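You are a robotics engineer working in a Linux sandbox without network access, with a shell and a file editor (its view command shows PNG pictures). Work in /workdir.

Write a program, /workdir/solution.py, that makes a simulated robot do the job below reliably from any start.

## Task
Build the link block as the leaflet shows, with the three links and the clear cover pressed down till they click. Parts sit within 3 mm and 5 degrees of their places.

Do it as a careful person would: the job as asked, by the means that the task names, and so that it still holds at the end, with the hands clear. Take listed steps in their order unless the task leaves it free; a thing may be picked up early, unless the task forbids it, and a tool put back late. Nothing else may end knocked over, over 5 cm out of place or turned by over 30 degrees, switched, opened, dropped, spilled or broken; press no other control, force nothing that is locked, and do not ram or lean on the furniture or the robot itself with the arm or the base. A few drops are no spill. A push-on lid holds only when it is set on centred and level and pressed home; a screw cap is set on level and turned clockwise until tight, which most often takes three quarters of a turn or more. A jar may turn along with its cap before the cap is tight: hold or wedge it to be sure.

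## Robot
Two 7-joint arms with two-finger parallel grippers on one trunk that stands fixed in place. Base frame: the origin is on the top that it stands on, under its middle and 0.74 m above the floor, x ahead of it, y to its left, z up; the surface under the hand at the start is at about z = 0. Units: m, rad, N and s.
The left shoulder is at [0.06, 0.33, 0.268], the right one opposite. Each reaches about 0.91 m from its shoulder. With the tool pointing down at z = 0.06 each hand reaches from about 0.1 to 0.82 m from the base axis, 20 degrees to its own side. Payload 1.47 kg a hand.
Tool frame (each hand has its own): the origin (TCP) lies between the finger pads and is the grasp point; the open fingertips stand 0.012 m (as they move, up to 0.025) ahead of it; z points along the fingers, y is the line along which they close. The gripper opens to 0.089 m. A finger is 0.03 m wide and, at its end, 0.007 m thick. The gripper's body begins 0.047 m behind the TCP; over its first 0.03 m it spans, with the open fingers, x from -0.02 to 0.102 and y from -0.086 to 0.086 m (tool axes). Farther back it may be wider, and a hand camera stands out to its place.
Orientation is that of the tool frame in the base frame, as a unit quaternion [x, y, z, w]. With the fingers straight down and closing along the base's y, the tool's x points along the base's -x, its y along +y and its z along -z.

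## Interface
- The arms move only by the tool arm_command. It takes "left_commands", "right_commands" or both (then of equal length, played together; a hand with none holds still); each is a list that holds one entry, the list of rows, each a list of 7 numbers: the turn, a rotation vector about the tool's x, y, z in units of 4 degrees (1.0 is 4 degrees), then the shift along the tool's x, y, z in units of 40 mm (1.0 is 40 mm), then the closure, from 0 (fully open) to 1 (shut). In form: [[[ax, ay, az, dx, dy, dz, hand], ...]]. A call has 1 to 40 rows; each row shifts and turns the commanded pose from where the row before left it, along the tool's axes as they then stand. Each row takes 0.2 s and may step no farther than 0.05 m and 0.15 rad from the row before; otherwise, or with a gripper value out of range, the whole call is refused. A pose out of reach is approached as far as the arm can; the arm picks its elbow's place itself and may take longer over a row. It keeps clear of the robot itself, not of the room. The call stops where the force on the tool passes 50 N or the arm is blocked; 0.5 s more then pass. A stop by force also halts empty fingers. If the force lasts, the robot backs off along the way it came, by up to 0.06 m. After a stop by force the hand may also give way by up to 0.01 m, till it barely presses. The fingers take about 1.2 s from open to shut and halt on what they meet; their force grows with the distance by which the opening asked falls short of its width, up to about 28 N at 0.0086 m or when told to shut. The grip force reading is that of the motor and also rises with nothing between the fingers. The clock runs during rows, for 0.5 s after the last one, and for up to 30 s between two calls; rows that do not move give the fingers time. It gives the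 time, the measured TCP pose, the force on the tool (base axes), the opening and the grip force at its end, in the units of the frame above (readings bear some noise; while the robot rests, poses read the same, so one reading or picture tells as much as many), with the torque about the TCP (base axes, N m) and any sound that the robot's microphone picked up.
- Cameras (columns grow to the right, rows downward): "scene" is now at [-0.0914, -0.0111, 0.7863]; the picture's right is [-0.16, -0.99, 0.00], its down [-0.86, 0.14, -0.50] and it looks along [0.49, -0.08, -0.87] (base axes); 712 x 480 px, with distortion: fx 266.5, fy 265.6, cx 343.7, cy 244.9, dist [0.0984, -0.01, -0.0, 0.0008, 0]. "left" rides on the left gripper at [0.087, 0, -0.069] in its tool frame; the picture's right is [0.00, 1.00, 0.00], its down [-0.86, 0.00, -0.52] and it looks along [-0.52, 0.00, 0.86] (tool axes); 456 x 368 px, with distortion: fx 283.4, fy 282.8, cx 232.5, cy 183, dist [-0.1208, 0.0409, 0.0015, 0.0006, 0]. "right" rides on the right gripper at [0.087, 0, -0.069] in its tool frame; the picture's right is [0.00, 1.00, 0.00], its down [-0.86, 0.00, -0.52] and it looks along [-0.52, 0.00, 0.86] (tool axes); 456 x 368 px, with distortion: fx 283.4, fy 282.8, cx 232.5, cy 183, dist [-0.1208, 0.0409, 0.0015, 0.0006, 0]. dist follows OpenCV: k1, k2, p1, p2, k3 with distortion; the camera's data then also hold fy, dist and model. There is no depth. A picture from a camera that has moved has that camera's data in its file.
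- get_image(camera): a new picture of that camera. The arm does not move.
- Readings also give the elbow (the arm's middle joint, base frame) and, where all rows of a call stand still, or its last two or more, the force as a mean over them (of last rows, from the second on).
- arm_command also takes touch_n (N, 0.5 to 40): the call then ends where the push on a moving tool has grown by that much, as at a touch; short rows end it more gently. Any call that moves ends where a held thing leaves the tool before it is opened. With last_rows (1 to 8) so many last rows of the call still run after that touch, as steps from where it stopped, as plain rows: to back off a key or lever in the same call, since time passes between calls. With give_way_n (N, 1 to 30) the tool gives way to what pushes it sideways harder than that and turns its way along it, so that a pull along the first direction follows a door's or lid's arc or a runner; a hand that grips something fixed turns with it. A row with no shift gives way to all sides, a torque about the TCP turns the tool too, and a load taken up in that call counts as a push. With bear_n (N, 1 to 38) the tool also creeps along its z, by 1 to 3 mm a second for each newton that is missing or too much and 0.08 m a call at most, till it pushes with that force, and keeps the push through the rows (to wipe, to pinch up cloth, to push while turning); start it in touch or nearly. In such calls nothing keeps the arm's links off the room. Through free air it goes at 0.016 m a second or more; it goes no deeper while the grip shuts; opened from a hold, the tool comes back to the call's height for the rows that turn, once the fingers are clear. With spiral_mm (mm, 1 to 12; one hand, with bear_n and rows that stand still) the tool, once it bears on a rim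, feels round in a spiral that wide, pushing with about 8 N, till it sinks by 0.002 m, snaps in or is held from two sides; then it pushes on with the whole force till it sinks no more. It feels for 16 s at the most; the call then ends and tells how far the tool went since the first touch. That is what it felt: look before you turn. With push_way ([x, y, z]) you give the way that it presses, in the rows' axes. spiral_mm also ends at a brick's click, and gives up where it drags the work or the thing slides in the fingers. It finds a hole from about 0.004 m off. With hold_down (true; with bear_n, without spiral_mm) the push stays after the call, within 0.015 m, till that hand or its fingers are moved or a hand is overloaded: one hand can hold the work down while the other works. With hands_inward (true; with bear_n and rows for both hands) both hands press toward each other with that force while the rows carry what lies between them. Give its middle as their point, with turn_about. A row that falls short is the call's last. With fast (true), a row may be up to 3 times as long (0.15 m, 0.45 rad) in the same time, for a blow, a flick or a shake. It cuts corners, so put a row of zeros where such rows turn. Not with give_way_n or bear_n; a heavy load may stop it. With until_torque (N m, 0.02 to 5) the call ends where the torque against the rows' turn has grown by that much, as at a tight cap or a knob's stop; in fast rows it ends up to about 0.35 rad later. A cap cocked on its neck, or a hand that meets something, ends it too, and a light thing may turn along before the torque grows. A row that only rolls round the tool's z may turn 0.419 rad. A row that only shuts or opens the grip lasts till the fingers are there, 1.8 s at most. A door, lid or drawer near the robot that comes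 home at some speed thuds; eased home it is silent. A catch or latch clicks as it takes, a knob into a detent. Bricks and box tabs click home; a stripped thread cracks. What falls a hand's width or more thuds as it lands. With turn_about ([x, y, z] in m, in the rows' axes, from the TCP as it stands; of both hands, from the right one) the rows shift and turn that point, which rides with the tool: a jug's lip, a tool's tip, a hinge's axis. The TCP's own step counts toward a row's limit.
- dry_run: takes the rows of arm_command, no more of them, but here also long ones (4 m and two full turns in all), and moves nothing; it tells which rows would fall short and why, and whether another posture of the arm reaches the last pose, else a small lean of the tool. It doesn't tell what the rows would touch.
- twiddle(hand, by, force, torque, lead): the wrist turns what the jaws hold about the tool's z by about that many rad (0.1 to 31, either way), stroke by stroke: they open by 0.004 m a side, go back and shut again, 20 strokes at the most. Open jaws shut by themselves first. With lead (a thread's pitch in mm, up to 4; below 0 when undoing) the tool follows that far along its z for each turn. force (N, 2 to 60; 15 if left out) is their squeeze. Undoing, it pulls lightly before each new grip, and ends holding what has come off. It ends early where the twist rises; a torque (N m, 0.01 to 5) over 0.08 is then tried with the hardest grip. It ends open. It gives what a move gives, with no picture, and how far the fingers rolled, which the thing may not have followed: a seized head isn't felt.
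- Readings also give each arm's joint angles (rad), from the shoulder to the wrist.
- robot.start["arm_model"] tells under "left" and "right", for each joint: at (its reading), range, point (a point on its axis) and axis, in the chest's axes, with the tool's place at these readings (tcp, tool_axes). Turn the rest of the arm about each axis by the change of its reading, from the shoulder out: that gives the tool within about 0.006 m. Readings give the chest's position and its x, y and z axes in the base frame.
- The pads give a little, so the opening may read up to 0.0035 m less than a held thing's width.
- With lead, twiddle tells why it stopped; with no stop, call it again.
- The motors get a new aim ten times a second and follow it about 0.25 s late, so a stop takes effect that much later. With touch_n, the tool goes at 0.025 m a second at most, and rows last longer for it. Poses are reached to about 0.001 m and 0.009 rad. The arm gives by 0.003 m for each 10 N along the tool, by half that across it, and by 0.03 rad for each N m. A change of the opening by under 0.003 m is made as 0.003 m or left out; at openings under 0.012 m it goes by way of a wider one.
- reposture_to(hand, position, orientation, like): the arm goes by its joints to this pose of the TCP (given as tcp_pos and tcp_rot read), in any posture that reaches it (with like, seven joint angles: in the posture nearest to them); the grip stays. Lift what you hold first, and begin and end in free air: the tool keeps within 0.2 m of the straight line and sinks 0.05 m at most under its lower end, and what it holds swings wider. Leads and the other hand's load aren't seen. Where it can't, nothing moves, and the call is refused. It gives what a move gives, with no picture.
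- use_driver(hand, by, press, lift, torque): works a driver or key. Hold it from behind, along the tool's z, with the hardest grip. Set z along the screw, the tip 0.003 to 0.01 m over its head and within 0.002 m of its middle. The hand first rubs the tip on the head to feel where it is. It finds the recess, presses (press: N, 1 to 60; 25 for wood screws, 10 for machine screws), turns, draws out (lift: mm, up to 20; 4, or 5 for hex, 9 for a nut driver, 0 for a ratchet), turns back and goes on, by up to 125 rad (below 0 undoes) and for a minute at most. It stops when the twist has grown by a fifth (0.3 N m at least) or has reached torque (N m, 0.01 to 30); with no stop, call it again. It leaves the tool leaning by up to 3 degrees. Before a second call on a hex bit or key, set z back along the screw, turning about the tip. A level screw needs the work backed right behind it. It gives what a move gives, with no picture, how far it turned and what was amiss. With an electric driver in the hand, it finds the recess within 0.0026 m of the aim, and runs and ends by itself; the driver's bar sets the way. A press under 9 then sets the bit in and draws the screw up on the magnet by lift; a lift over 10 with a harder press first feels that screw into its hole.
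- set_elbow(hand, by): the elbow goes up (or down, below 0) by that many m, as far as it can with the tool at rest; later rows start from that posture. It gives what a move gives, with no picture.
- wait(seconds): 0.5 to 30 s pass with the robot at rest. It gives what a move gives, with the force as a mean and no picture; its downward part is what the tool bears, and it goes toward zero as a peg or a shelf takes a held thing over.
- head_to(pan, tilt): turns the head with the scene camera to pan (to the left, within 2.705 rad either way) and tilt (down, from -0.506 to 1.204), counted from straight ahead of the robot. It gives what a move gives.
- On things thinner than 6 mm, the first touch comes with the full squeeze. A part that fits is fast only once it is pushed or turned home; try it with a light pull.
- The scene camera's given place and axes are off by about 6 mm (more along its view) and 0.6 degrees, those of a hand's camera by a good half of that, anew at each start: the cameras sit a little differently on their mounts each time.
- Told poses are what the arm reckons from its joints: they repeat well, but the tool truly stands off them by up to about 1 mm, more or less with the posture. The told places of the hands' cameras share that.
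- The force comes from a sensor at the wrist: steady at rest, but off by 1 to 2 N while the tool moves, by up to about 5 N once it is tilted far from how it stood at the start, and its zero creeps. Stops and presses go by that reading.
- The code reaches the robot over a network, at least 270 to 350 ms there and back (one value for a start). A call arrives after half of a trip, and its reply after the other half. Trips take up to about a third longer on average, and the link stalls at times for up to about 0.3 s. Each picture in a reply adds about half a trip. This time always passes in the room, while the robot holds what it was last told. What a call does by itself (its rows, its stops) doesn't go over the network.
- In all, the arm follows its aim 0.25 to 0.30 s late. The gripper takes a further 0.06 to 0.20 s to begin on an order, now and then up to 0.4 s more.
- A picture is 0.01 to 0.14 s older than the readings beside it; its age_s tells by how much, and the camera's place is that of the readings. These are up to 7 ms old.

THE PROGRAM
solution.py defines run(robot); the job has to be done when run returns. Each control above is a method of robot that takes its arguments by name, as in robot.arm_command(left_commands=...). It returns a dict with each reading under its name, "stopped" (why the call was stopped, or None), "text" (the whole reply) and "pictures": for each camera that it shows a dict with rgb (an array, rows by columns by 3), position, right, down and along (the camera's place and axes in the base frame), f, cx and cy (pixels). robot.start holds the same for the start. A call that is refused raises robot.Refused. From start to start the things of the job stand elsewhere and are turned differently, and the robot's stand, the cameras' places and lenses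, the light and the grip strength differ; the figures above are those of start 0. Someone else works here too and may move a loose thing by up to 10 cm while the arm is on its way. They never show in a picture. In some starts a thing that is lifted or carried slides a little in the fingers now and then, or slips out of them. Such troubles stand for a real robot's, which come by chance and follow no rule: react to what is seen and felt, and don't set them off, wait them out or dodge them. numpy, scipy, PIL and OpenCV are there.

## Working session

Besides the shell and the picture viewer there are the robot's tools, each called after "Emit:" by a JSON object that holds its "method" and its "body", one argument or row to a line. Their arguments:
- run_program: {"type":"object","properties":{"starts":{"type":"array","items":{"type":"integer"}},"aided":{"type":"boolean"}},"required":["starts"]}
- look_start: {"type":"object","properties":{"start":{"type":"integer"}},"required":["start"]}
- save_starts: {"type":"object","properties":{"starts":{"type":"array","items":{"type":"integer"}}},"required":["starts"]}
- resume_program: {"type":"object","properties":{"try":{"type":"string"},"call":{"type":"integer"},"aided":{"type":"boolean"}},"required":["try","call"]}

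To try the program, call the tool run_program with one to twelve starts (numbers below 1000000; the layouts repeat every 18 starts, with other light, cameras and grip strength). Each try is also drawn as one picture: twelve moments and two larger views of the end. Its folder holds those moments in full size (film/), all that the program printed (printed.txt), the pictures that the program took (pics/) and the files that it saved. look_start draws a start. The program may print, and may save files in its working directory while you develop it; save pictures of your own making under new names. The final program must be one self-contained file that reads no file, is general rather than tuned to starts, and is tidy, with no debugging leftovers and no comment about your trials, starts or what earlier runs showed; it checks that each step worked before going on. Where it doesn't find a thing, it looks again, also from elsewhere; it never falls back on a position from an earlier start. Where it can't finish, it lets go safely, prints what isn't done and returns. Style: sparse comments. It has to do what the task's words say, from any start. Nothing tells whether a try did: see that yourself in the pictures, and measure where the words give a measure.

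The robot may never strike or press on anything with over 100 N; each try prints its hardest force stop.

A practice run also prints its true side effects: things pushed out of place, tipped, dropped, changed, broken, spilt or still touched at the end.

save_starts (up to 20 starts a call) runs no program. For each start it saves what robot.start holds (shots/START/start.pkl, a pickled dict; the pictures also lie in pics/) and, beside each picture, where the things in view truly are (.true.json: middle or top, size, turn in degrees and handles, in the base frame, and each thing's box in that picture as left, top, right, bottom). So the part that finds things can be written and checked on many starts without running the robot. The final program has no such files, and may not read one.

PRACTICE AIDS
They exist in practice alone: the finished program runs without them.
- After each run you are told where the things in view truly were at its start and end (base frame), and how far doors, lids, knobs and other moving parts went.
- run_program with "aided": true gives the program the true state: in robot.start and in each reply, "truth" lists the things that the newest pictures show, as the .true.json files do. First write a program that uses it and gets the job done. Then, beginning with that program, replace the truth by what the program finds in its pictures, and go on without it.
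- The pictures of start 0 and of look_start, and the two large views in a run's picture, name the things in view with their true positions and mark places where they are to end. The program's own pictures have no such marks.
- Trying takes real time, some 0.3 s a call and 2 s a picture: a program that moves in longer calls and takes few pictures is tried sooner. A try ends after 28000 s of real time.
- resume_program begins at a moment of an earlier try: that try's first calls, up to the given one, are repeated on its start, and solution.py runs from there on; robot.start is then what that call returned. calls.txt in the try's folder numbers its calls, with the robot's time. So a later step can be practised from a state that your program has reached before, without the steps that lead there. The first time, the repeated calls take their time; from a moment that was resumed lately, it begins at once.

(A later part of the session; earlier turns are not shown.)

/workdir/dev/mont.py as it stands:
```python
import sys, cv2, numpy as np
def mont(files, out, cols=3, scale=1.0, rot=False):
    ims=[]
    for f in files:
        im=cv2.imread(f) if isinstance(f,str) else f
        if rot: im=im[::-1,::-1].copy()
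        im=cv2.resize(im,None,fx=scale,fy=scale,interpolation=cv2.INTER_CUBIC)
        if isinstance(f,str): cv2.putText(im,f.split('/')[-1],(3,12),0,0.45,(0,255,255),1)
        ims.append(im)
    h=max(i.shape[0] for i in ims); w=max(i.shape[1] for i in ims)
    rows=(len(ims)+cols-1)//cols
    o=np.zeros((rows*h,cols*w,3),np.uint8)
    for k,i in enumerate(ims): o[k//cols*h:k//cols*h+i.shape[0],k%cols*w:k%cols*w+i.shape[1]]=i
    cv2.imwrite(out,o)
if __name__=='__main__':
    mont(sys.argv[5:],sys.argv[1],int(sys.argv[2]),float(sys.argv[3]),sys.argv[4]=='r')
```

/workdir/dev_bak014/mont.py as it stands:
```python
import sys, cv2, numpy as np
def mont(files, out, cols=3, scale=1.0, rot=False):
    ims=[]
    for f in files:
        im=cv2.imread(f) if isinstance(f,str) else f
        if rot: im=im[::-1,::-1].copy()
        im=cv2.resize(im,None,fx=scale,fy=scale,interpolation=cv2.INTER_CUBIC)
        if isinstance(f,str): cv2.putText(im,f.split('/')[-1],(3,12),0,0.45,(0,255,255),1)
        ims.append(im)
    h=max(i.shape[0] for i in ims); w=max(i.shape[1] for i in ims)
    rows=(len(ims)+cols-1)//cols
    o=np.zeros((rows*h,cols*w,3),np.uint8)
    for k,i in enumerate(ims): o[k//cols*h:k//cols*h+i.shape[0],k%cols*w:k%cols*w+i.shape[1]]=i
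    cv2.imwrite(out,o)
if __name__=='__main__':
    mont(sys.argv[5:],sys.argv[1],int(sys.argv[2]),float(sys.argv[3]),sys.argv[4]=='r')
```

```bash
cd /workdir/runs; cat 015_start67/notes.txt | cut -c1-330
```

```text
24/54 large [('leaflet', 0.84), ('board', 0.64), ('board', 0.61)]
30/71 calibrated right [ 0.8  2.8 -5.4] [0.05, 0.36, -0.13] 3 0.81
38/88 calibrated left [ 0.2  4.4 -1.1] [-0.33, 0.34, -0.23] 3 0.56
38/88 label -2.22
38/88   base (0.3 1.3 0.0|0.0 0.0 0.1) 0.67
38/88 survey [('t', 1.55, [211.0, 99.0, 29.0], 0), ('t', 1.53, [389.0, -21.0, 25.0], 0), ('t', 1.52, [391.0, 113.0, 25.0], 0), ('t', 1.51, [391.0, 150.0, 25.0], 0), ('t', 1.48, [168.0, -4.0, 25.0], 0), ('t', 1.48, [225.0, -45.0, 25.0], 0), ('l', 1.44, [384.0, 249.0, 7.0], 90), ('l', 1.31, [335.0, 100.0, 23.0], 3), ('l', 1.26, [3
38/88 choose terminal right cost 0.16 grip T16- [225. -45.  25.]
43/130   part (0.4 0.9 0.0|0.0 0.0 -1.6) 1.41
46/136   grip w 16.5 (-0.1 0.2 0.2|-0.0 0.3 -0.1) [0.  0.1 0.3]
49/140   base (-49.8 -19.1 0.0|0.0 0.0 -2.5) 0.08
49/140 TROUBLE the base does not show clearly
77/203 large [('leaflet', 0.89), ('board', 0.92), ('board', 0.79)]
77/203   base (-78.9 58.0 0.0|0.0 0.0 -4.6) 0.71
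77/203 survey [('t', 1.55, [388.0, -20.0, 25.0], 0), ('t', 1.52, [211.0, 99.0, 29.0], 0), ('t', 1.52, [391.0, 150.0, 25.0], 0), ('t', 1.48, [391.0, 113.0, 25.0], 0), ('t', 1.32, [169.0, -4.0, 29.0], 0), ('l', 1.46, [384.0, 249.0, 7.0], 90), ('l', 1.3, [335.0, 99.0, 23.0], 0), ('l', 1.28, [335.0, 175.0, 23.0], 1), ('b', 1.6, [258
79/229   base (0.5 0.4 0.0|0.0 0.0 0.1) 0.74
81/233   above (0.0 -1.2 -1.3|0.1 -0.1 0.1)
82/235   touch 15.2 (0.4 -0.2 15.2|-0.4 -0.0 0.1) [ 0.5 -0.1 -0.5]
83/237   press 14.8 [-2.2 -6.1 12. ] 
84/240   spiral 1.2 (-1.0 -3.2 1.1|2.2 -1.5 0.0)
85/242   press 0.9 [-3.2 -2.9 12.7] 
89/247   base (-0.1 -0.4 0.0|0.0 0.0 -0.1) 0.72
89/247   seated (-0.1 0.1 1.1|0.0 0.0 -2.7) 1.38
89/247 choose terminal left cost 0.33 grip T16+ [169.  -4.  29.]
94/260   part (-1.8 -3.0 0.0|0.0 0.0 -0.4) 1.48
97/266   grip w 16.0 (0.1 -0.4 0.3|0.0 -0.3 0.1) [0.  0.1 0.4]
100/269   base (-0.7 -1.5 0.0|0.0 0.0 -0.1) 0.74
102/274   above (-1.0 -0.3 0.3|-0.4 -0.3 0.1)
103/276   touch 3.4 (1.4 -1.8 3.4|-0.1 -0.1 0.1) [ 1.2 -2.2  0. ]
104/278   press 3.3 [ 0.4  1.2 12.4] 
108/282   base (0.2 0.0 0.0|0.0 0.0 0.0) 0.76
108/282   seated (0.0 0.0 -0.2|0.0 0.0 -0.1) 1.41
108/282 choose terminal left cost 0.20 grip T16+ [211.  99.  29.]
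111/288   part (0.1 -0.3 0.0|0.0 0.0 -0.4) 1.6
114/293   grip w 16.5 (-0.4 0.7 0.7|0.2 -0.1 -0.5) [0.1 0.2 0.2]
118/299   base (0.1 -0.2 0.0|0.0 0.0 0.1) 0.74
121/304   above (0.2 -0.3 -0.2|0.1 0.3 0.1)
122/307   touch -0.3 (0.1 0.3 -0.3|-0.1 -0.3 0.1) [1.9 3.5 7.1]
125/311 TROUBLE the left hand did not get where it should: None
149/360 large [('leaflet', 0.91), ('board', 0.92), ('board', 0.78)]
149/360   base (0.0 1.1 0.0|0.0 0.0 0.1) 0.63
149/360 survey [('t', 1.57, [391.0, 113.0, 25.0], 0), ('t', 1.53, [389.0, -19.0, 25.0], 0), ('t', 1.53, [391.0, 150.0, 25.0], 0), ('t', 1.5, [152.0, -175.0, 37.0], 0), ('l', 1.46, [384.0, 248.0, 7.0], 90), ('l', 1.24, [335.0, 98.0, 22.0], 0), ('l', 1.22, [335.0, 175.0, 22.0], 0), ('b', 1.6, [258.0, -504.0, 41.0], 0), ('b', 1.47,
149/360 choose terminal left cost 0.31 grip T16+ [389. -19.  25.]
153/392   part (-0.3 -1.5 0.0|0.0 0.0 -2.4) 1.54
156/399   grip w 16.5 (-0.2 -0.3 -0.1|0.2 -0.0 -0.1) [0.6 0.  0.3]
159/402   base (-0.3 -0.9 0.0|0.0 0.0 -0.1) 0.74
161/407   above (-0.4 0.0 -0.3|-0.0 -0.0 0.2)
162/409   touch -0.7 (0.8 0.1 -0.7|-0.1 -0.3 -0.3) [1.7 1.9 6.9]
166/414   base (-0.2 0.1 0.0|0.0 0.0 0.0) 0.74
166/414   seated (0.0 0.0 -0.6|0.0 0.0 -1.2) 1.48
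166/414 choose terminal left cost 1.20 grip T12+ [391. 150.  25.]
169/421   part (0.2 0.1 0.0|0.0 0.0 -1.6) 1.46
172/427   grip w 12.0 (-0.2 0.2 0.6|-0.0 -0.2 0.0) [0.8 0.  0.5]
175/431   base (0.3 -0.2 0.0|0.0 0.0 0.0) 0.71
177/437   above (-1.2 0.5 0.3|-0.2 -0.3 0.0)
178/438   touch 12.5 (0.3 0.0 12.5|0.1 0.2 0.0) [ 0.6  0.1 -0.3]
179/441   press -0.8 [-1.1  7.1 14. ] 
183/445   base (-0.1 -0.1 0.0|0.0 0.0 -0.1) 0.7
183/445   seated (-0.0 -0.0 -0.4|0.0 0.0 -1.0) 1.39
183/445 choose terminal left cost 0.70 grip T12+ [391. 113.  25.]
186/453   part (0.2 -0.5 0.0|0.0 0.0 -1.3) 1.51
189/459   grip w 12.0 (-0.5 -0.5 0.3|-0.1 -0.1 0.0) [0.5 0.2 0.7]
192/463   base (-0.1 0.3 0.0|0.0 0.0 -0.0) 0.71
194/468   above (-0.0 -0.3 0.2|0.1 0.0 0.2)
195/470   touch 2.1 (0.1 0.2 2.1|-0.4 0.1 -0.3) [0.6 0.5 1.3]
196/472   press 2.0 [-0.3  5.9 12. ] 
200/476   base (-0.1 -0.4 0.0|0.0 0.0 -0.1) 0.72
200/476   seated (-0.0 0.0 -0.0|0.0 0.0 -0.7) 1.43
200/476 choose link left cost 1.05 grip T14+ [335. 175.  22.]
204/483   part (0.5 -0.3 0.0|0.0 0.0 0.6) 1.36
207/489   grip w 14.0 (0.0 0.4 0.1|-0.0 0.1 -0.1) [ 0.7 -0.4  0.7]
211/498   base (0.3 -0.0 0.0|0.0 0.0 0.0) 0.67
213/502   above (-0.1 -0.6 0.5|0.1 0.1 -0.2)
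214/504   touch 1.4 (1.0 0.7 1.4|0.1 -0.0 0.5) [0.1 1.2 2.1]
215/506   press 0.2 [-4.3 11.3 21.4] snap
218/510 choose link left cost 0.90 grip T14+ [335.  98.  22.]
222/521   part (-0.4 1.6 0.0|0.0 0.0 -0.1) 1.41
225/526   grip w 14.0 (-0.6 0.1 0.4|0.3 0.0 -0.0) [0.7 0.4 0.4]
229/533   base (-0.3 0.3 0.0|0.0 0.0 0.0) 0.68
231/537   above (-0.5 0.4 0.8|0.2 -0.5 -0.2)
232/539   touch 1.7 (0.4 0.4 1.7|-0.0 0.2 0.2) [1.  1.  1.9]
233/541   press 0.1 [-0.6 11.6 21.4] snap
236/546 choose link left cost 4.17 grip S62+ [384. 248.   7.]
240/555   part (-0.1 -0.6 0.0|0.0 -0.0 0.6) 1.33
243/561   grip w 61.9 (-0.4 0.8 -0.5|0.2 -0.0 0.1) [ 0.5 -0.4  1. ]
244/562 meeting cost 1.29 grip T14-/-15 [360.   0. 300.] [0.0, -0.71, -0.71]
249/573   offered (1.6 0.8 1.1|0.1 -0.1 0.1) 1.34
252/579   grip w 14.0 (-0.3 -0.4 0.6|-0.1 -0.3 0.0) [ 0.2 -0.4  0.5]
258/590   base (0.8 1.7 0.0|0.0 0.0 0.1) 0.63
260/594   above (-0.1 0.0 -0.7|0.1 0.0 0.1)
261/596   touch 2.6 (0.0 0.0 2.6|-0.0 0.1 0.0) [-0.1 -0.1  1.4]
262/598   press 1.2 [-1.5 -9.1 22.8] snap
265/603 choose barrier right cost 1.42 grip T4- [ 258. -504.   41.]
268/609   part (0.3 -0.7 0.0|0.0 0.0 -0.4) 1.32
271/614   grip w 4.5 (-0.2 0.2 0.1|0.0 0.0 -0.1) [-0.1 -1.3  0.5]
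274/619   base (0.0 0.1 0.0|0.0 0.0 -0.0) 0.71
277/625   above (0.3 -0.1 0.3|0.1 -0.1 -0.2)
278/627   touch 21.5 (0.5 0.7 21.5|-0.1 -0.2 0.0) [0.3 0.1 1.1]
279/629   press 21.4 [ 0.7 -2.5 12.7] 
280/646   spiral 18.4 (1.9 -4.2 18.4|0.4 -0.0 -0.6)
281/648   press 18.4 [ 1.2 -1.8 13.4] 
285/652   base (-0.0 0.2 0.0|0.0 0.0 -0.1) 0.69
287/657   above (-0.8 -0.4 -0.9|-0.3 0.2 0.0)
288/659   touch 19.0 (1.4 0.6 19.0|0.2 -0.1 0.1) [0.6 0.3 1.3]
289/661   press 18.6 [ 0.8 -2.3 12.8] 
290/678   spiral 16.4 (1.4 -2.5 16.4|0.3 -0.5 -0.4)
291/680   press 16.4 [ 1.5 -3.8 15.2] 
295/683   base (-0.4 -0.0 0.0|0.0 0.0 0.0) 0.69
297/689   above (0.3 0.5 -0.4|0.0 -0.2 0.1)
298/690   touch 16.9 (0.3 0.4 16.9|0.4 0.3 -0.0) [0.6 0.1 1.7]
299/693   press 16.4 [ 2.1 -3.2 15. ] 
300/710   spiral 14.7 (0.4 -2.0 14.7|0.1 -0.1 0.4)
301/712   press 14.7 [ 2.  -4.4 13.5] 
303/714 set down right [ 330.  -199.8   88.9] [0.0, 0.0, -1.0]
305/718   touch 8.2
307/721 choose barrier right cost 1.32 grip T4+ [ 330. -200.   37.]
310/728   part (2.3 -0.5 0.0|0.0 -0.0 -1.8) 0.56
310/728 TROUBLE the barrier is not where it was
332/785 large [('leaflet', 0.9), ('board', 0.93), ('board', 0.75)]
332/785   base (-0.2 -0.6 0.0|0.0 0.0 0.0) 0.63
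332/785 survey [('b', 1.58, [259.0, -414.0, 42.0], 2), ('b', 1.28, [365.0, -203.0, 2.0], 90), ('c', 1.52, [383.0, -531.0, 61.0], 90)]
332/785 choose barrier right cost 1.81 grip T4+/15 [ 259. -414.   42.]
335/801   part (1.6 0.1 0.0|0.0 -0.0 -0.0) 1.56
338/807   grip w 3.9 (0.6 0.3 0.5|0.3 0.0 0.3) [0.  0.7 0.5]
341/816   base (0.2 0.9 0.0|0.0 0.0 0.1) 0.7
343/822   above (-1.0 0.1 -0.5|0.1 0.0 -0.1)
344/824   touch 0.3 (0.6 0.0 0.3|0.3 0.1 -0.1) [0.  0.5 1.4]
347/826   base (-0.2 -0.3 0.0|0.0 0.0 -0.1) 0.67
347/826   seated (-1.1 0.3 5.1|0.0 0.0 0.0) 1.25
347/826 TROUBLE the barrier is not seen in its seat
372/885 large [('leaflet', 0.88), ('board', 0.9), ('board', 0.78)]
372/885   base (0.2 -0.6 0.0|0.0 0.0 -0.1) 0.66
372/885 survey [('b', 1.39, [220.0, -127.0, 49.0], 0), ('b', 1.32, [364.0, -202.0, 8.0], 96), ('c', 1.54, [384.0, -531.0, 61.0], 90)]
372/885 choose barrier right cost 4.16 grip S68+ [ 364. -202.    8.]
375/900   part (1.5 -0.7 0.0|-0.0 -0.0 -1.8) 1.16
378/906   grip w 0.0 (-0.7 -2.0 -2.4|0.4 -0.1 0.0) [0.  0.4 6.4]
381/911 TROUBLE the fingers did not close right on the barrier
405/964 large [('leaflet', 0.89), ('board', 0.93), ('board', 0.81)]
405/964   base (0.0 -0.5 0.0|0.0 0.0 -0.0) 0.63
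405/964 survey [('b', 1.47, [375.0, -198.0, 2.0], 90), ('c', 1.58, [383.0, -532.0, 61.0], 90)]
405/964 choose barrier right cost 4.17 grip S68- [ 375. -198.    2.]
408/978   part (-0.3 -0.2 0.0|0.0 0.0 -0.1) 1.43
411/984   grip w 68.0 (0.5 -0.3 -0.5|-0.0 0.1 0.1) [-0.1  0.8  1.3]
412/985 meeting cost 1.03 grip T4+ [360.   0. 300.] [0.0, 0.71, -0.71]
416/995   offered (0.7 -0.3 0.2|3.6 -0.1 -0.3) 1.62
419/1001   grip w 3.9 (0.4 -0.1 0.4|-0.2 -0.1 0.2) [ 0.8 -2.   1.1]
425/1012   base (-0.4 -0.7 0.0|0.0 0.0 0.1) 0.66
427/1018   above (0.1 -0.6 0.2|-0.0 0.1 0.2)
428/1020   touch 0.4 (0.3 0.7 0.4|0.1 0.0 0.2) [ 0.9 -0.5  1.9]
431/1023   base (-0.2 0.1 0.0|0.0 0.0 -0.1) 0.62
431/1023   seated (-0.1 0.1 0.6|0.0 0.0 0.0) 1.26
431/1023 choose cover right cost 11.57 grip B2-/-35 [ 383. -532.   61.]
439/1048   part (0.6 0.6 -0.9|-0.1 -0.5 -0.1) 1.3
442/1054   part (0.0 -0.1 0.2|0.0 0.1 -0.0) 1.22
445/1059   grip w 2.8 (0.2 0.8 -0.3|0.1 -0.2 0.1) [0.  0.8 0.4]
446/1060 set down right [ 391.3 -405.6   66.8] [0.0, -0.82, -0.58]
448/1062 REFUSED [-0.85, -0.72, -0.35, 3.02, 0.93, 0.97, -2.1] [-0.05, 0.47, 0.53, 2.24, 2.08, -1.38, -0.36]
449/1062 REFUSED [-0.85, -0.72, -0.35, 3.02, 0.93, 0.97, -2.1] [-0.43, -0.05, 0.06, 2.63, 1.47, -0.18, -1.15]
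450/1062 REFUSED [-0.85, -0.72, -0.35, 3.02, 0.93, 0.97, -2.1] [-0.03, 0.55, 0.51, 2.25, 2.04, -1.36, -0.27]
455/1074   touch -0.2
457/1077 choose cover right cost 6.98 grip T27+/-45 [ 309. -461.   62.]
458/1084 TROUBLE the right hand finds no clear way
458/1084 choose cover right cost 6.98 grip T27-/45 [ 309. -461.   62.]
459/1094 TROUBLE the right hand finds no clear way
459/1094 choose cover right cost 7.38 grip T27+/-55 [ 309. -461.   62.]
460/1104 TROUBLE the right hand finds no clear way
471/1137 large [('leaflet', 0.61), ('board', 0.9)]
471/1137   base (0.3 -0.7 0.0|0.0 0.0 0.0) 0.73
471/1137 survey []
471/1137 TROUBLE no cover is seen that can be taken
482/1171 large [('leaflet', 0.61), ('board', 0.89)]
482/1171   base (0.2 0.7 0.0|0.0 0.0 -0.1) 0.7
482/1171 survey []
482/1171 TROUBLE no cover is seen that can be taken
494/1202 large [('leaflet', 0.48), ('board', 0.91)]
494/1202   base (0.0 -0.6 0.0|0.0 0.0 0.0) 0.64
494/1202 survey [('c', 1.23, [187.0, -131.0, 55.0], 94)]
494/1202 choose cover right cost 7.36 grip T27-/55 [ 187. -131.   55.]
494/1202 choose cover right cost 7.36 grip T27-/55 [ 187. -131.   55.]
495/1210 TROUBLE the right hand finds no clear way
510/1245 large [('leaflet', 0.6), ('board', 0.89)]
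510/1245   base (-0.2 0.2 0.0|0.0 0.0 -0.1) 0.72
510/1245 survey []
510/1245 TROUBLE no cover is seen that can be taken
522/1278 large [('leaflet', 0.62), ('board', 0.88)]
522/1278   base (0.1 0.1 0.0|0.0 0.0 -0.0) 0.7
522/1278 survey []
522/1278 TROUBLE no cover is seen that can be taken
```

```bash
cd /workdir/runs; grep -h "seated" 015_*/notes.txt | awk '{print}' | cut -c1-100 | awk 'BEGIN{ORS=" ; "}{print $1,$3,$4,$5,$7,$8}' | fold -w 250; grep -B3 "not seen in" 015_*/notes.txt | cut -c1-150
```

```text
58/157 (-0.2 0.0 0.3|0.0 -1.2) 1.41 ; 76/191 (0.0 0.0 -0.4|0.0 -1.0) 1.39 ; 91/217 (0.0 -0.0 -0.2|0.0 -0.8) 1.31 ; 108/245 (-0.1 0.2 0.3|0.0 -0.7) 1.29 ; 124/271 (-0.1 0.0 0.0|0.0 -0.7) 1.38 ; 140/302 (0.0 0.0 0.0|0.0 0.0) 0.0 ; 278/586 (-0.2 -0.0 3.
0|0.0 0.0) 1.36 ; 294/612 (-0.9 0.2 -3.7|0.0 0.0) 1.33 ; 56/153 (-0.0 0.0 -0.2|0.0 -0.8) 1.38 ; 71/178 (0.1 -0.1 0.0|0.0 -1.0) 1.44 ; 123/305 (-0.0 0.0 0.1|0.0 0.3) 0.69 ; 166/418 (-0.0 0.0 0.0|0.0 -1.1) 1.4 ; 181/441 (0.1 -0.0 -0.1|0.0 -0.2) 1.29 ; 
206/489 (-0.1 0.0 -0.3|0.0 -0.2) 1.45 ; 52/147 (-0.1 0.0 -0.4|0.0 0.1) 1.41 ; 67/177 (0.1 -0.0 -0.8|0.0 -0.3) 1.38 ; 83/210 (-0.2 -0.1 1.6|0.0 -0.8) 1.61 ; 98/238 (-0.1 -0.1 1.5|0.0 -0.7) 1.6 ; 88/251 (0.2 -0.1 -0.5|0.0 -0.5) 1.44 ; 103/275 (0.0 0.0 
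0.0|0.0 0.0) -0.0 ; 170/468 (0.0 0.0 0.1|0.0 -1.2) 1.36 ; 187/502 (-0.3 0.0 0.3|0.0 -0.9) 1.26 ; 204/529 (0.1 -0.1 0.3|0.0 -0.3) 1.18 ; 232/578 (0.1 -0.0 -0.5|0.0 0.8) 1.41 ; 310/716 (0.7 -0.0 -4.8|0.0 0.0) 1.34 ; 353/816 (-0.1 -0.0 0.5|0.0 0.0) 1.26
 ; 52/152 (0.1 -0.0 -0.5|0.0 -0.3) 1.53 ; 99/272 (-0.1 0.0 -0.3|0.0 -0.7) 1.45 ; 115/300 (0.1 -0.0 -0.4|0.0 -0.6) 1.49 ; 131/329 (0.0 0.0 -0.1|0.0 -0.9) 1.25 ; 147/358 (-0.2 -0.1 1.7|0.0 -1.3) 1.52 ; 174/415 (0.2 0.1 0.4|0.0 -1.3) 1.34 ; 266/598 (-0.
2 0.1 -0.2|0.0 0.0) 1.25 ; 281/625 (-0.1 0.1 -0.4|0.0 0.0) 1.24 ; 53/153 (-0.2 0.1 -0.1|0.0 -1.2) 1.51 ; 69/182 (-0.1 0.1 -0.0|0.0 -0.8) 1.51 ; 86/214 (0.1 0.1 1.6|0.0 -0.8) 1.56 ; 136/350 (0.1 -0.0 -0.2|0.0 -0.1) 0.6 ; 186/482 (-0.2 0.1 -0.4|0.0 -0.
7) 1.38 ; 55/153 (-0.1 0.0 -0.3|0.0 -0.5) 1.42 ; 70/177 (0.1 -0.0 -0.1|0.0 -0.4) 1.44 ; 86/206 (-0.1 0.1 1.1|0.0 -2.0) 1.46 ; 102/240 (-0.2 -0.1 1.3|0.0 -1.1) 1.55 ; 120/273 (-0.1 0.1 -0.3|0.0 0.1) 0.62 ; 164/384 (-0.0 0.0 5.0|0.0 0.4) 0.47 ; 262/600
 (-0.1 0.1 0.3|0.0 0.0) 1.25 ; 279/632 (0.1 0.0 0.9|0.0 0.0) 1.25 ; 54/154 (-0.0 -0.0 -0.6|0.0 0.0) 1.47 ; 72/186 (-0.1 -0.1 -0.0|0.0 -1.3) 1.3 ; 87/211 (0.3 -0.0 -0.2|0.0 -0.4) 1.29 ; 102/238 (-0.1 0.0 0.2|0.0 -0.2) 1.32 ; 117/263 (0.1 -0.0 0.1|0.0 
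-0.4) 1.29 ; 133/293 (-0.2 0.1 -0.0|0.0 0.1) 1.32 ; 212/441 (0.1 -0.3 10.6|0.0 0.0) 0.78 ; 251/549 (0.2 0.3 3.5|0.0 0.0) 1.18 ; 89/247 (-0.1 0.1 1.1|0.0 -2.7) 1.38 ; 108/282 (0.0 0.0 -0.2|0.0 -0.1) 1.41 ; 166/414 (0.0 0.0 -0.6|0.0 -1.2) 1.48 ; 183/44
5 (-0.0 -0.0 -0.4|0.0 -1.0) 1.39 ; 200/476 (-0.0 0.0 -0.0|0.0 -0.7) 1.43 ; 347/826 (-1.1 0.3 5.1|0.0 0.0) 1.25 ; 431/1023 (-0.1 0.1 0.6|0.0 0.0) 1.26 ; 53/151 (-0.2 0.0 0.4|0.0 -0.1) 1.39 ; 70/178 (0.1 0.3 1.3|0.0 -0.9) 1.41 ; 86/210 (0.1 -0.0 -0.4|0
.0 -0.6) 1.53 ; 101/233 (0.1 0.0 0.2|0.0 -0.6) 1.44 ; 116/258 (0.1 0.0 0.3|0.0 -1.0) 1.43 ; 133/296 (-0.1 -0.1 1.2|0.0 -0.2) 1.45 ; 234/502 (-0.7 0.2 6.4|0.0 0.0) 1.2 ; 276/609 (0.2 -0.1 -0.1|0.0 0.0) 1.26 ; 015_start55/notes.txt-137/300   touch -0.0 (0.3 0.0 -0.0|0.0 0.3 0.3) [0.5 0.  0.5]
015_start55/notes.txt-140/302   base (0.2 0.1 0.0|0.0 0.0 0.0) 0.74
015_start55/notes.txt-140/302   seated (0.0 0.0 0.0|0.0 0.0 0.0) 0.0
015_start55/notes.txt:140/302 TROUBLE the terminal is not seen in its seat
--
015_start55/notes.txt-290/608   touch -0.1 (1.6 0.2 -0.1|-0.0 0.0 0.1) [-1.5 -0.2  8.1]
015_start55/notes.txt-294/612   base (-0.0 0.1 0.0|0.0 0.0 0.1) 0.68
015_start55/notes.txt-294/612   seated (-0.9 0.2 -3.7|0.0 0.0 0.0) 1.33
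015_start55/notes.txt:294/612 TROUBLE the barrier is not seen in its seat
--
015_start56/notes.txt-120/302   touch 0.4 (-0.5 -1.1 0.4|-0.2 -0.1 -0.1) [-1.4 -2.5  0.2]
015_start56/notes.txt-123/305   base (-0.2 -0.2 0.0|0.0 0.0 0.0) 0.77
015_start56/notes.txt-123/305   seated (-0.0 0.0 0.1|0.0 0.0 0.3) 0.69
015_start56/notes.txt:123/305 TROUBLE the terminal is not seen in its seat
--
015_start60/notes.txt-100/272   touch -0.2 (0.6 -0.6 -0.2|-0.1 0.1 -0.1) [-0.3 -1.5  1.3]
015_start60/notes.txt-103/275   base (0.2 0.2 0.0|0.0 0.0 0.0) 0.79
015_start60/notes.txt-103/275   seated (0.0 0.0 0.0|0.0 0.0 0.0) -0.0
015_start60/notes.txt:103/275 TROUBLE the terminal is not seen in its seat
--
015_start60/notes.txt-306/712   touch -0.1 (1.2 0.1 -0.1|0.1 -0.1 0.0) [ 0.3 -2.2  7.7]
015_start60/notes.txt-310/716   base (0.3 0.1 0.0|0.0 0.0 -0.0) 0.71
015_start60/notes.txt-310/716   seated (0.7 -0.0 -4.8|0.0 0.0 0.0) 1.34
015_start60/notes.txt:310/716 TROUBLE the barrier is not seen in its seat
--
015_start63/notes.txt-132/345   press 1.8 [-3.5  4.4 12.8] 
015_start63/notes.txt-136/350   base (-0.0 -0.2 0.0|0.0 0.0 -0.1) 0.78
015_start63/notes.txt-136/350   seated (0.1 -0.0 -0.2|0.0 0.0 -0.1) 0.6
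015_start63/notes.txt:136/350 TROUBLE the terminal is not seen in its seat
--
015_start64/notes.txt-116/267   press -0.8 [-7.2  7.4 21.4] 
015_start64/notes.txt-120/273   base (-0.4 -0.0 0.0|0.0 0.0 -0.1) 0.84
015_start64/notes.txt-120/273   seated (-0.1 0.1 -0.3|0.0 0.0 0.1) 0.62
015_start64/notes.txt:120/273 TROUBLE the terminal is not seen in its seat
--
015_start64/notes.txt-160/380   press -0.9 [-2.6  5.9 13.7] 
015_start64/notes.txt-164/384   base (0.1 0.1 0.0|0.0 0.0 0.1) 0.8
015_start64/notes.txt-164/384   seated (-0.0 0.0 5.0|0.0 0.0 0.4) 0.47
015_start64/notes.txt:164/384 TROUBLE the terminal is not seen in its seat
--
015_start65/notes.txt-208/436   press 2.0 [-1.2 -3.  14. ] 
015_start65/notes.txt-212/441   base (0.1 0.3 0.0|0.0 0.0 -0.1) 0.66
015_start65/notes.txt-212/441   seated (0.1 -0.3 10.6|0.0 0.0 0.0) 0.78
015_start65/notes.txt:212/441 TROUBLE the barrier is not seen in its seat
--
015_start65/notes.txt-248/546   touch -0.2 (0.1 0.6 -0.2|-0.2 -0.1 0.1) [ 0.8 -1.3  1.2]
015_start65/notes.txt-251/549   base (-0.1 -0.2 0.0|0.0 0.0 -0.1) 0.58
015_start65/notes.txt-251/549   seated (0.2 0.3 3.5|0.0 0.0 0.0) 1.18
015_start65/notes.txt:251/549 TROUBLE the barrier is not seen in its seat
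--
015_start67/notes.txt-344/824   touch 0.3 (0.6 0.0 0.3|0.3 0.1 -0.1) [0.  0.5 1.4]
015_start67/notes.txt-347/826   base (-0.2 -0.3 0.0|0.0 0.0 -0.1) 0.67
015_start67/notes.txt-347/826   seated (-1.1 0.3 5.1|0.0 0.0 0.0) 1.25
015_start67/notes.txt:347/826 TROUBLE the barrier is not seen in its seat
--
015_start68/notes.txt-230/498   touch -0.2 (1.0 0.4 -0.2|-0.2 0.1 -0.0) [-1.2 -1.1  8. ]
015_start68/notes.txt-234/502   base (0.4 -0.0 0.0|0.0 0.0 0.0) 0.64
015_start68/notes.txt-234/502   seated (-0.7 0.2 6.4|0.0 0.0 0.0) 1.2
015_start68/notes.txt:234/502 TROUBLE the barrier is not seen in its seat
```

```bash
cd /workdir; sed -n '264,310p' runs/015_start67/log.txt | cut -c1-260; sed -n '119,128p' runs/015_start67/log.txt | cut -c1-300
```

```text
264 arm_command {'right_commands': '3 rows sum [0.02, 0.02, -0.0, -0.33, 0.62, -1.2] c=0.75'} t=601.6 [ 167.9 -143.8  139.6] q[0.75, -0.71, 0.47, 2.85, 0.12, 1.14, -0.88] w=22.1 F[0.2 0.2 0.1] 
265 arm_command {'right_commands': '1 rows sum [0.0, 0.0, 0.0, -0.04, -0.0, -0.18] c=0.75'} t=602.6 [ 166.9 -143.2  147.5] q[0.75, -0.73, 0.47, 2.83, 0.12, 1.18, -0.89] w=22.1 F[0.1 0.2 0.2] 
266 arm_command {'right_commands': '1 rows sum [0.0, 0.0, 0.0, 0.0, 0.0, 0.0] c=0.77'} t=604.4 [ 166.9 -143.4  147.2] q[0.75, -0.73, 0.47, 2.83, 0.12, 1.18, -0.89] w=19.3 F[0.1 0.2 0.2] 
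267 arm_command {'right_commands': '18 rows sum [2.69, 1.87, 27.84, -5.66, 5.67, 1.21] c=0.77'} t=609.0 [ 256.7 -504.6  153.2] q[-0.28, -0.72, -0.45, 2.82, -0.34, 1.02, -0.41] w=19.3 F[-0.1  0.2  0.2] 
268 get_image {'camera': 'right'}  
269 arm_command {'right_commands': '1 rows sum [0.0, 0.0, 0.1, 0.01, 0.02, 0.62] c=0.77'} t=610.6 [ 257.6 -504.8  128.3] q[-0.28, -0.66, -0.47, 2.87, -0.36, 0.91, -0.41] w=19.3 F[0.  0.5 0.6] 
270 arm_command {'right_commands': '8 rows sum [0.03, 0.03, 0.07, 0.01, 0.0, 0.88] c=0.77', 'touch_n': 7} t=613.0 [ 257.4 -505.    93. ] q[-0.28, -0.55, -0.52, 2.92, -0.38, 0.75, -0.41] w=18.8 F[0.  0.4 0.5] 
271 arm_command {'right_commands': '1 rows sum [0.0, 0.0, 0.0, 0.0, 0.0, 0.0] c=1.00'} t=614.4 [ 257.6 -505.2   92.9] q[-0.28, -0.55, -0.52, 2.92, -0.39, 0.75, -0.41] w=4.5 F[-0.1 -1.3  0.5] 
272 arm_command {'right_commands': '2 rows sum [0.0, 0.0, 0.0, -0.0, -0.0, -1.12] c=1.00'} t=615.7 [ 256.7 -504.4  137.3] q[-0.29, -0.69, -0.46, 2.86, -0.35, 0.95, -0.4] w=3.9 F[-0.5  0.4  0.1] 
273 arm_command {'right_commands': '11 rows sum [-0.04, 0.03, 17.05, -5.56, -7.03, -1.42] c=1.00'} t=618.7 [ 219.5 -126.4  194.3] q[-0.09, -1.12, 0.81, 2.7, 0.72, 1.44, 1.45] w=3.9 F[ 0.1 -0.3  0.5] 
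274 get_image {'camera': 'right'}  
275 arm_command {'right_commands': '1 rows sum [0.0, 0.0, 0.01, -0.0, -0.0, 0.1] c=1.00'} t=620.7 [ 220.2 -126.3  190.5] q[-0.09, -1.11, 0.82, 2.71, 0.72, 1.42, 1.45] w=3.9 F[0.1 0.2 0.1] 
276 arm_command {'right_commands': '1 rows sum [-0.04, -0.01, -0.01, -0.0, 0.05, -0.03] c=1.00'} t=621.7 [ 218.3 -127.2  191.6] q[-0.09, -1.12, 0.81, 2.71, 0.72, 1.43, 1.45] w=3.9 F[0.1 0.4 0. ] 
277 arm_command {'right_commands': '14 rows sum [-0.04, -0.01, -0.01, -0.01, -0.0, 1.72] c=1.00', 'touch_n': 6} t=625.4 [ 218.7 -127.   123.2] q[-0.08, -1.06, 1.01, 2.84, 0.9, 1.24, 1.43] w=3.9 F[0.  0.3 0. ] 
278 arm_command {'right_commands': '6 rows sum [-0.02, 0.02, -0.05, -0.01, 0.01, 0.66] c=1.00', 'touch_n': 10} t=626.9 [ 218.9 -126.2  122.4] q[-0.08, -1.05, 1.01, 2.83, 0.89, 1.23, 1.43] w=3.9 F[0.3 0.1 1.1] stopped in row 3 (right hand): the force on the too
279 arm_command {'right_commands': '6 rows sum [0.0, 0.0, 0.0, 0.0, 0.0, 0.0] c=1.00', 'bear_n': 14, 'push_way': [-0.0, 0.0, 1.0]} t=628.9 [ 219.8 -126.1  122.3] q[-0.08, -1.05, 1.01, 2.84, 0.9, 1.22, 1.42] w=3.9 F[ 0.7 -2.5 12.7] 
280 arm_command {'right_commands': '1 rows sum [0.0, 0.0, 0.0, 0.0, 0.0, 0.0] c=1.00', 'bear_n': 10, 'push_way': [0.0, 0.01, 1.0], 'spiral_mm': 4} t=646.0 [ 220.3 -131.1  119.3] q[-0.06, -1.03, 1.0, 2.85, 0.89, 1.2, 1.43] w=3.9 F[ 0.8 -0.1 10.2] the right tool
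281 arm_command {'right_commands': '6 rows sum [0.0, 0.0, 0.0, 0.0, 0.0, 0.0] c=1.00', 'bear_n': 14, 'push_way': [0.01, 0.0, 1.0]} t=648.1 [ 220.1 -130.8  119.3] q[-0.06, -1.03, 1.0, 2.85, 0.89, 1.2, 1.44] w=3.9 F[ 1.2 -1.8 13.4] 
282 arm_command {'right_commands': '2 rows sum [0.0, 0.0, 0.0, -0.01, -0.0, -1.91] c=1.00'} t=649.4 [ 218.5 -131.7  189.1] q[-0.07, -1.1, 0.8, 2.73, 0.7, 1.41, 1.47] w=3.9 F[ 0.   0.5 -0.1] 
283 arm_command {'right_commands': '1 rows sum [0.08, -0.13, -0.04, -0.01, -0.04, -0.17] c=1.00'} t=650.4 [ 221.  -130.9  196.7] q[-0.07, -1.1, 0.78, 2.71, 0.69, 1.42, 1.47] w=3.9 F[-0.1  0.5  0. ] 
284 arm_command {'right_commands': '1 rows sum [-0.01, 0.08, -0.15, -0.11, 0.01, 0.0] c=1.00'} t=651.5 [ 219.  -126.2  196.4] q[-0.07, -1.1, 0.79, 2.7, 0.7, 1.42, 1.47] w=3.9 F[0.  0.3 0.2] 
285 get_image {'camera': 'right'}  
286 arm_command {'right_commands': '1 rows sum [0.0, 0.0, 0.01, -0.0, -0.0, 0.1] c=1.00'} t=653.4 [ 219.2 -126.1  192.5] q[-0.06, -1.09, 0.8, 2.71, 0.7, 1.41, 1.47] w=3.9 F[-0.1  0.3  0.3] 
287 arm_command {'right_commands': '14 rows sum [-0.03, 0.06, 0.03, 0.01, 0.03, 1.74] c=1.00', 'touch_n': 6} t=657.0 [ 217.6 -127.1  122. ] q[-0.06, -1.02, 1.0, 2.84, 0.87, 1.21, 1.45] w=3.9 F[0.  0.5 0.2] 
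288 arm_command {'right_commands': '6 rows sum [0.07, -0.05, 0.0, -0.0, -0.02, 0.63] c=1.00', 'touch_n': 10} t=658.6 [ 219.8 -126.1  119.9] q[-0.06, -1.02, 1.0, 2.84, 0.88, 1.19, 1.44] w=3.9 F[0.6 0.3 1.3] stopped in row 4 (right hand): the force on the tool c
289 arm_command {'right_commands': '6 rows sum [0.0, 0.0, 0.0, 0.0, 0.0, 0.0] c=1.00', 'bear_n': 14, 'push_way': [0.0, 0.0, 1.0]} t=660.7 [ 220.3 -125.9  119.5] q[-0.06, -1.01, 1.0, 2.85, 0.89, 1.19, 1.44] w=3.9 F[ 0.8 -2.3 12.8] 
290 arm_command {'right_commands': '1 rows sum [0.0, 0.0, 0.0, 0.0, 0.0, 0.0] c=1.00', 'bear_n': 10, 'push_way': [0.01, 0.01, 1.0], 'spiral_mm': 4} t=677.7 [ 219.8 -129.2  117.3] q[-0.04, -1.01, 0.99, 2.86, 0.88, 1.17, 1.45] w=3.9 F[ 1.6 -2.4 10.8] the right t
291 arm_command {'right_commands': '6 rows sum [0.0, 0.0, 0.0, 0.0, 0.0, 0.0] c=1.00', 'bear_n': 14, 'push_way': [0.0, 0.01, 1.0]} t=679.8 [ 219.5 -128.7  117.3] q[-0.04, -1.01, 0.99, 2.86, 0.88, 1.17, 1.45] w=3.9 F[ 1.5 -3.8 15.2] 
292 arm_command {'right_commands': '2 rows sum [0.0, 0.0, 0.0, -0.01, -0.02, -1.96] c=1.00'} t=681.2 [ 218.2 -129.   190.1] q[-0.04, -1.09, 0.78, 2.73, 0.69, 1.39, 1.49] w=3.9 F[0.  0.9 0.1] 
293 arm_command {'right_commands': '1 rows sum [0.09, -0.07, 0.0, 0.0, -0.03, -0.14] c=1.00'} t=682.2 [ 220.3 -127.9  195.7] q[-0.04, -1.08, 0.78, 2.71, 0.68, 1.4, 1.49] w=3.9 F[0.  0.6 0. ] 
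294 arm_command {'right_commands': '1 rows sum [-0.14, 0.1, -0.1, -0.06, 0.01, 0.0] c=1.00'} t=683.3 [ 218.3 -126.2  195.4] q[-0.04, -1.08, 0.78, 2.7, 0.68, 1.4, 1.49] w=3.9 F[0.3 0.5 0.2] 
295 get_image {'camera': 'right'}  
296 arm_command {'right_commands': '1 rows sum [0.0, -0.0, -0.0, -0.0, 0.01, 0.1] c=1.00'} t=685.3 [ 218.3 -126.   192. ] q[-0.04, -1.07, 0.79, 2.71, 0.68, 1.4, 1.49] w=3.9 F[-0.1  0.5  0.4] 
297 arm_command {'right_commands': '14 rows sum [0.01, -0.08, -0.0, 0.01, 0.01, 1.73] c=1.00', 'touch_n': 6} t=688.9 [ 218.3 -126.2  122.5] q[-0.03, -1.0, 0.98, 2.84, 0.85, 1.18, 1.46] w=3.9 F[0.1 0.8 0.1] 
298 arm_command {'right_commands': '6 rows sum [-0.04, -0.01, 0.02, 0.01, 0.01, 0.64] c=1.00', 'touch_n': 10} t=690.5 [ 218.3 -126.3  117.8] q[-0.04, -0.98, 0.99, 2.85, 0.87, 1.17, 1.46] w=3.9 F[0.6 0.1 1.7] stopped in row 4 (right hand): the force on the tool
299 arm_command {'right_commands': '6 rows sum [0.0, 0.0, 0.0, 0.0, 0.0, 0.0] c=1.00', 'bear_n': 14, 'push_way': [0.01, -0.0, 1.0]} t=692.6 [ 220.1 -125.9  117.3] q[-0.04, -0.98, 0.98, 2.85, 0.87, 1.16, 1.45] w=3.9 F[ 2.1 -3.2 15. ] 
300 arm_command {'right_commands': '1 rows sum [0.0, 0.0, 0.0, 0.0, 0.0, 0.0] c=1.00', 'bear_n': 10, 'push_way': [0.01, 0.0, 1.0], 'spiral_mm': 4} t=709.7 [ 218.4 -128.7  115.6] q[-0.01, -0.97, 0.98, 2.86, 0.85, 1.14, 1.47] w=3.9 F[ 2.1 -3.8  9.7] the right to
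301 arm_command {'right_commands': '6 rows sum [0.0, 0.0, 0.0, 0.0, 0.0, 0.0] c=1.00', 'bear_n': 14, 'push_way': [0.0, 0.0, 1.0]} t=711.7 [ 218.1 -127.9  115.6] q[-0.01, -0.97, 0.98, 2.86, 0.86, 1.14, 1.46] w=3.9 F[ 2.  -4.4 13.5] 
302 arm_command {'right_commands': '2 rows sum [0.0, 0.0, 0.0, -0.01, -0.0, -2.0] c=1.00'} t=712.9 [ 217.3 -128.5  189.9] q[-0.01, -1.06, 0.77, 2.73, 0.67, 1.38, 1.5] w=3.9 F[ 0.3  0.7 -0.1] 
303 arm_command {'right_commands': '1 rows sum [0.06, -0.01, -0.0, -0.01, -0.02, -0.15] c=1.00'} t=714.0 [ 217.9 -126.7  195.8] q[-0.02, -1.06, 0.76, 2.71, 0.66, 1.39, 1.5] w=3.9 F[0.2 0.6 0.1] 
304 arm_command {'right_commands': '5 rows sum [-0.02, 0.06, 4.99, 2.38, -2.3, 1.67] c=1.00'} t=715.9 [ 329.5 -199.5  128.9] q[-0.43, -0.67, 0.89, 2.74, 0.63, 0.97, 1.53] w=3.9 F[0.  0.6 0. ] 
305 arm_command {'right_commands': '10 rows sum [0.02, 0.06, -0.04, 0.01, -0.01, 1.15] c=1.00', 'touch_n': 5} t=718.5 [ 330.5 -199.    97.1] q[-0.47, -0.58, 1.0, 2.77, 0.67, 0.84, 1.52] w=3.9 F[0.3 0.5 1.8] stopped in row 9 (right hand): the force on the tool 
306 arm_command {'right_commands': '1 rows sum [0.0, 0.0, 0.0, 0.0, 0.0, 0.0] c=0.77'} t=720.0 [ 330.5 -198.9   97.1] q[-0.47, -0.58, 1.0, 2.77, 0.67, 0.84, 1.52] w=19.9 F[0.1 0.8 0.6] 
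307 arm_command {'right_commands': '2 rows sum [0.0, 0.0, 0.0, 0.0, 0.0, -1.5] c=0.77'} t=721.3 [ 329.8 -199.7  157.2] q[-0.42, -0.74, 0.84, 2.69, 0.6, 1.08, 1.53] w=19.9 F[0.6 0.7 0.5] 
308 arm_command {'right_commands': '1 rows sum [0.0, 0.0, 0.0, 0.0, 0.0, 0.0] c=0.77'} t=722.5 [ 330.  -199.4  157.1] q[-0.42, -0.74, 0.84, 2.69, 0.6, 1.08, 1.53] w=19.9 F[0.3 0.7 0.4] 
309 arm_command {'right_commands': '23 rows sum [-0.01, 0.01, -45.02, -0.01, 0.02, 0.2] c=0.77'} t=728.0 [ 329.6 -199.7  147.6] q[0.21, -0.5, 0.25, 2.74, 0.15, 0.89, -1.24] w=19.9 F[0.  0.6 0.8] 
310 get_image {'camera': 'right'}  
119 arm_command {'left_commands': '1 rows sum [-0.09, 0.01, -0.75, 0.19, 0.08, 0.05] c=1.00'} t=300.5 [ 152.5 -167.3  141.9] q[0.86, 0.26, 0.56, 2.02, -0.18, 0.91, 0.23] w=16.5 F[ 0.2  0.1 -0.8] left hand out of reach, approached as far as the arm can: row 1 (row 1: the arm would meet the other arm;
120 arm_command {'left_commands': '1 rows sum [-0.09, 0.01, -0.75, 0.19, 0.08, 0.05] c=1.00'} t=301.5 [ 152.5 -167.3  141.9] q[0.86, 0.26, 0.56, 2.02, -0.18, 0.91, 0.23] w=16.5 F[ 0.1  0.2 -0.7] left hand out of reach, approached as far as the arm can: row 1 (row 1: the arm would meet the other arm;
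121 arm_command {'left_commands': '10 rows sum [-0.09, 0.01, -0.75, 0.19, 0.08, 1.23] c=1.00', 'touch_n': 6} t=304.4 [ 152.  -175.8   92.6] q[0.9, 0.37, 0.52, 2.03, -0.25, 0.8, 0.34] w=16.5 F[ 0.3  0.1 -0.5] 
122 arm_command {'left_commands': '6 rows sum [0.05, 0.05, 0.03, -0.01, 0.0, 0.65] c=1.00', 'touch_n': 10} t=306.6 [ 151.9 -175.2   70.5] q[0.92, 0.41, 0.5, 2.05, -0.29, 0.75, 0.37] w=16.5 F[1.9 3.5 7.1] 
123 arm_command {'left_commands': '1 rows sum [0.0, 0.0, 0.0, 0.0, 0.0, 0.0] c=0.73'} t=308.4 [ 151.8 -175.2   70.4] q[0.92, 0.41, 0.5, 2.05, -0.29, 0.75, 0.37] w=24.9 F[ 0.2  0.1 -0.1] 
124 arm_command {'left_commands': '3 rows sum [0.0, 0.0, 0.0, 0.0, 0.62, -1.25] c=0.73'} t=309.7 [ 151.4 -174.5  105.8] q[0.89, 0.34, 0.53, 2.03, -0.24, 0.83, 0.33] w=24.9 F[0.2 0.2 0. ] left hand out of reach, approached as far as the arm can: row 2 (row 2: the arm would meet the other arm; short b
125 arm_command {'left_commands': '1 rows sum [0.0, 0.0, 0.0, 0.02, 0.62, -0.36] c=0.73'} t=310.8 [ 151.4 -174.8  105.8] q[0.89, 0.34, 0.53, 2.03, -0.24, 0.83, 0.33] w=24.9 F[0.2 0.1 0. ] left hand out of reach, approached as far as the arm can: row 1 (row 1: the arm would meet the other arm; short 
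126 arm_command {'left_commands': '18 rows sum [-0.06, -0.03, 0.0, -16.28, -9.77, -5.35] c=0.73'} t=315.2 [303.6 569.  320.7] q[0.44, -0.82, -0.82, 2.17, -0.56, 1.6, -1.44] w=24.9 F[0.5 0.1 0. ] 
127 arm_command {'left_commands': '1 rows sum [0.09, -0.03, -0.06, -0.05, 0.08, 0.02] c=0.73'} t=316.3 [300.6 570.2 319.6] q[0.43, -0.83, -0.81, 2.19, -0.57, 1.6, -1.44] w=24.9 F[0.4 0.1 0.2] 
128 arm_command {'left_commands': '19 rows sum [-2.16, 0.69, 36.16, 7.68, -7.83, -1.01] c=0.73'} t=321.1 [271.   -9.9 326.5] q[1.42, -0.11, -0.42, 1.84, 0.03, 1.6, -2.74] w=24.9 F[ 0.3  0.3 -0.3] 
```

```bash
cd /workdir; python dev/rp.py 015_start67 "[268,274,285,295,310,341,347]" 3 1.2
```

```text
(no output)
```

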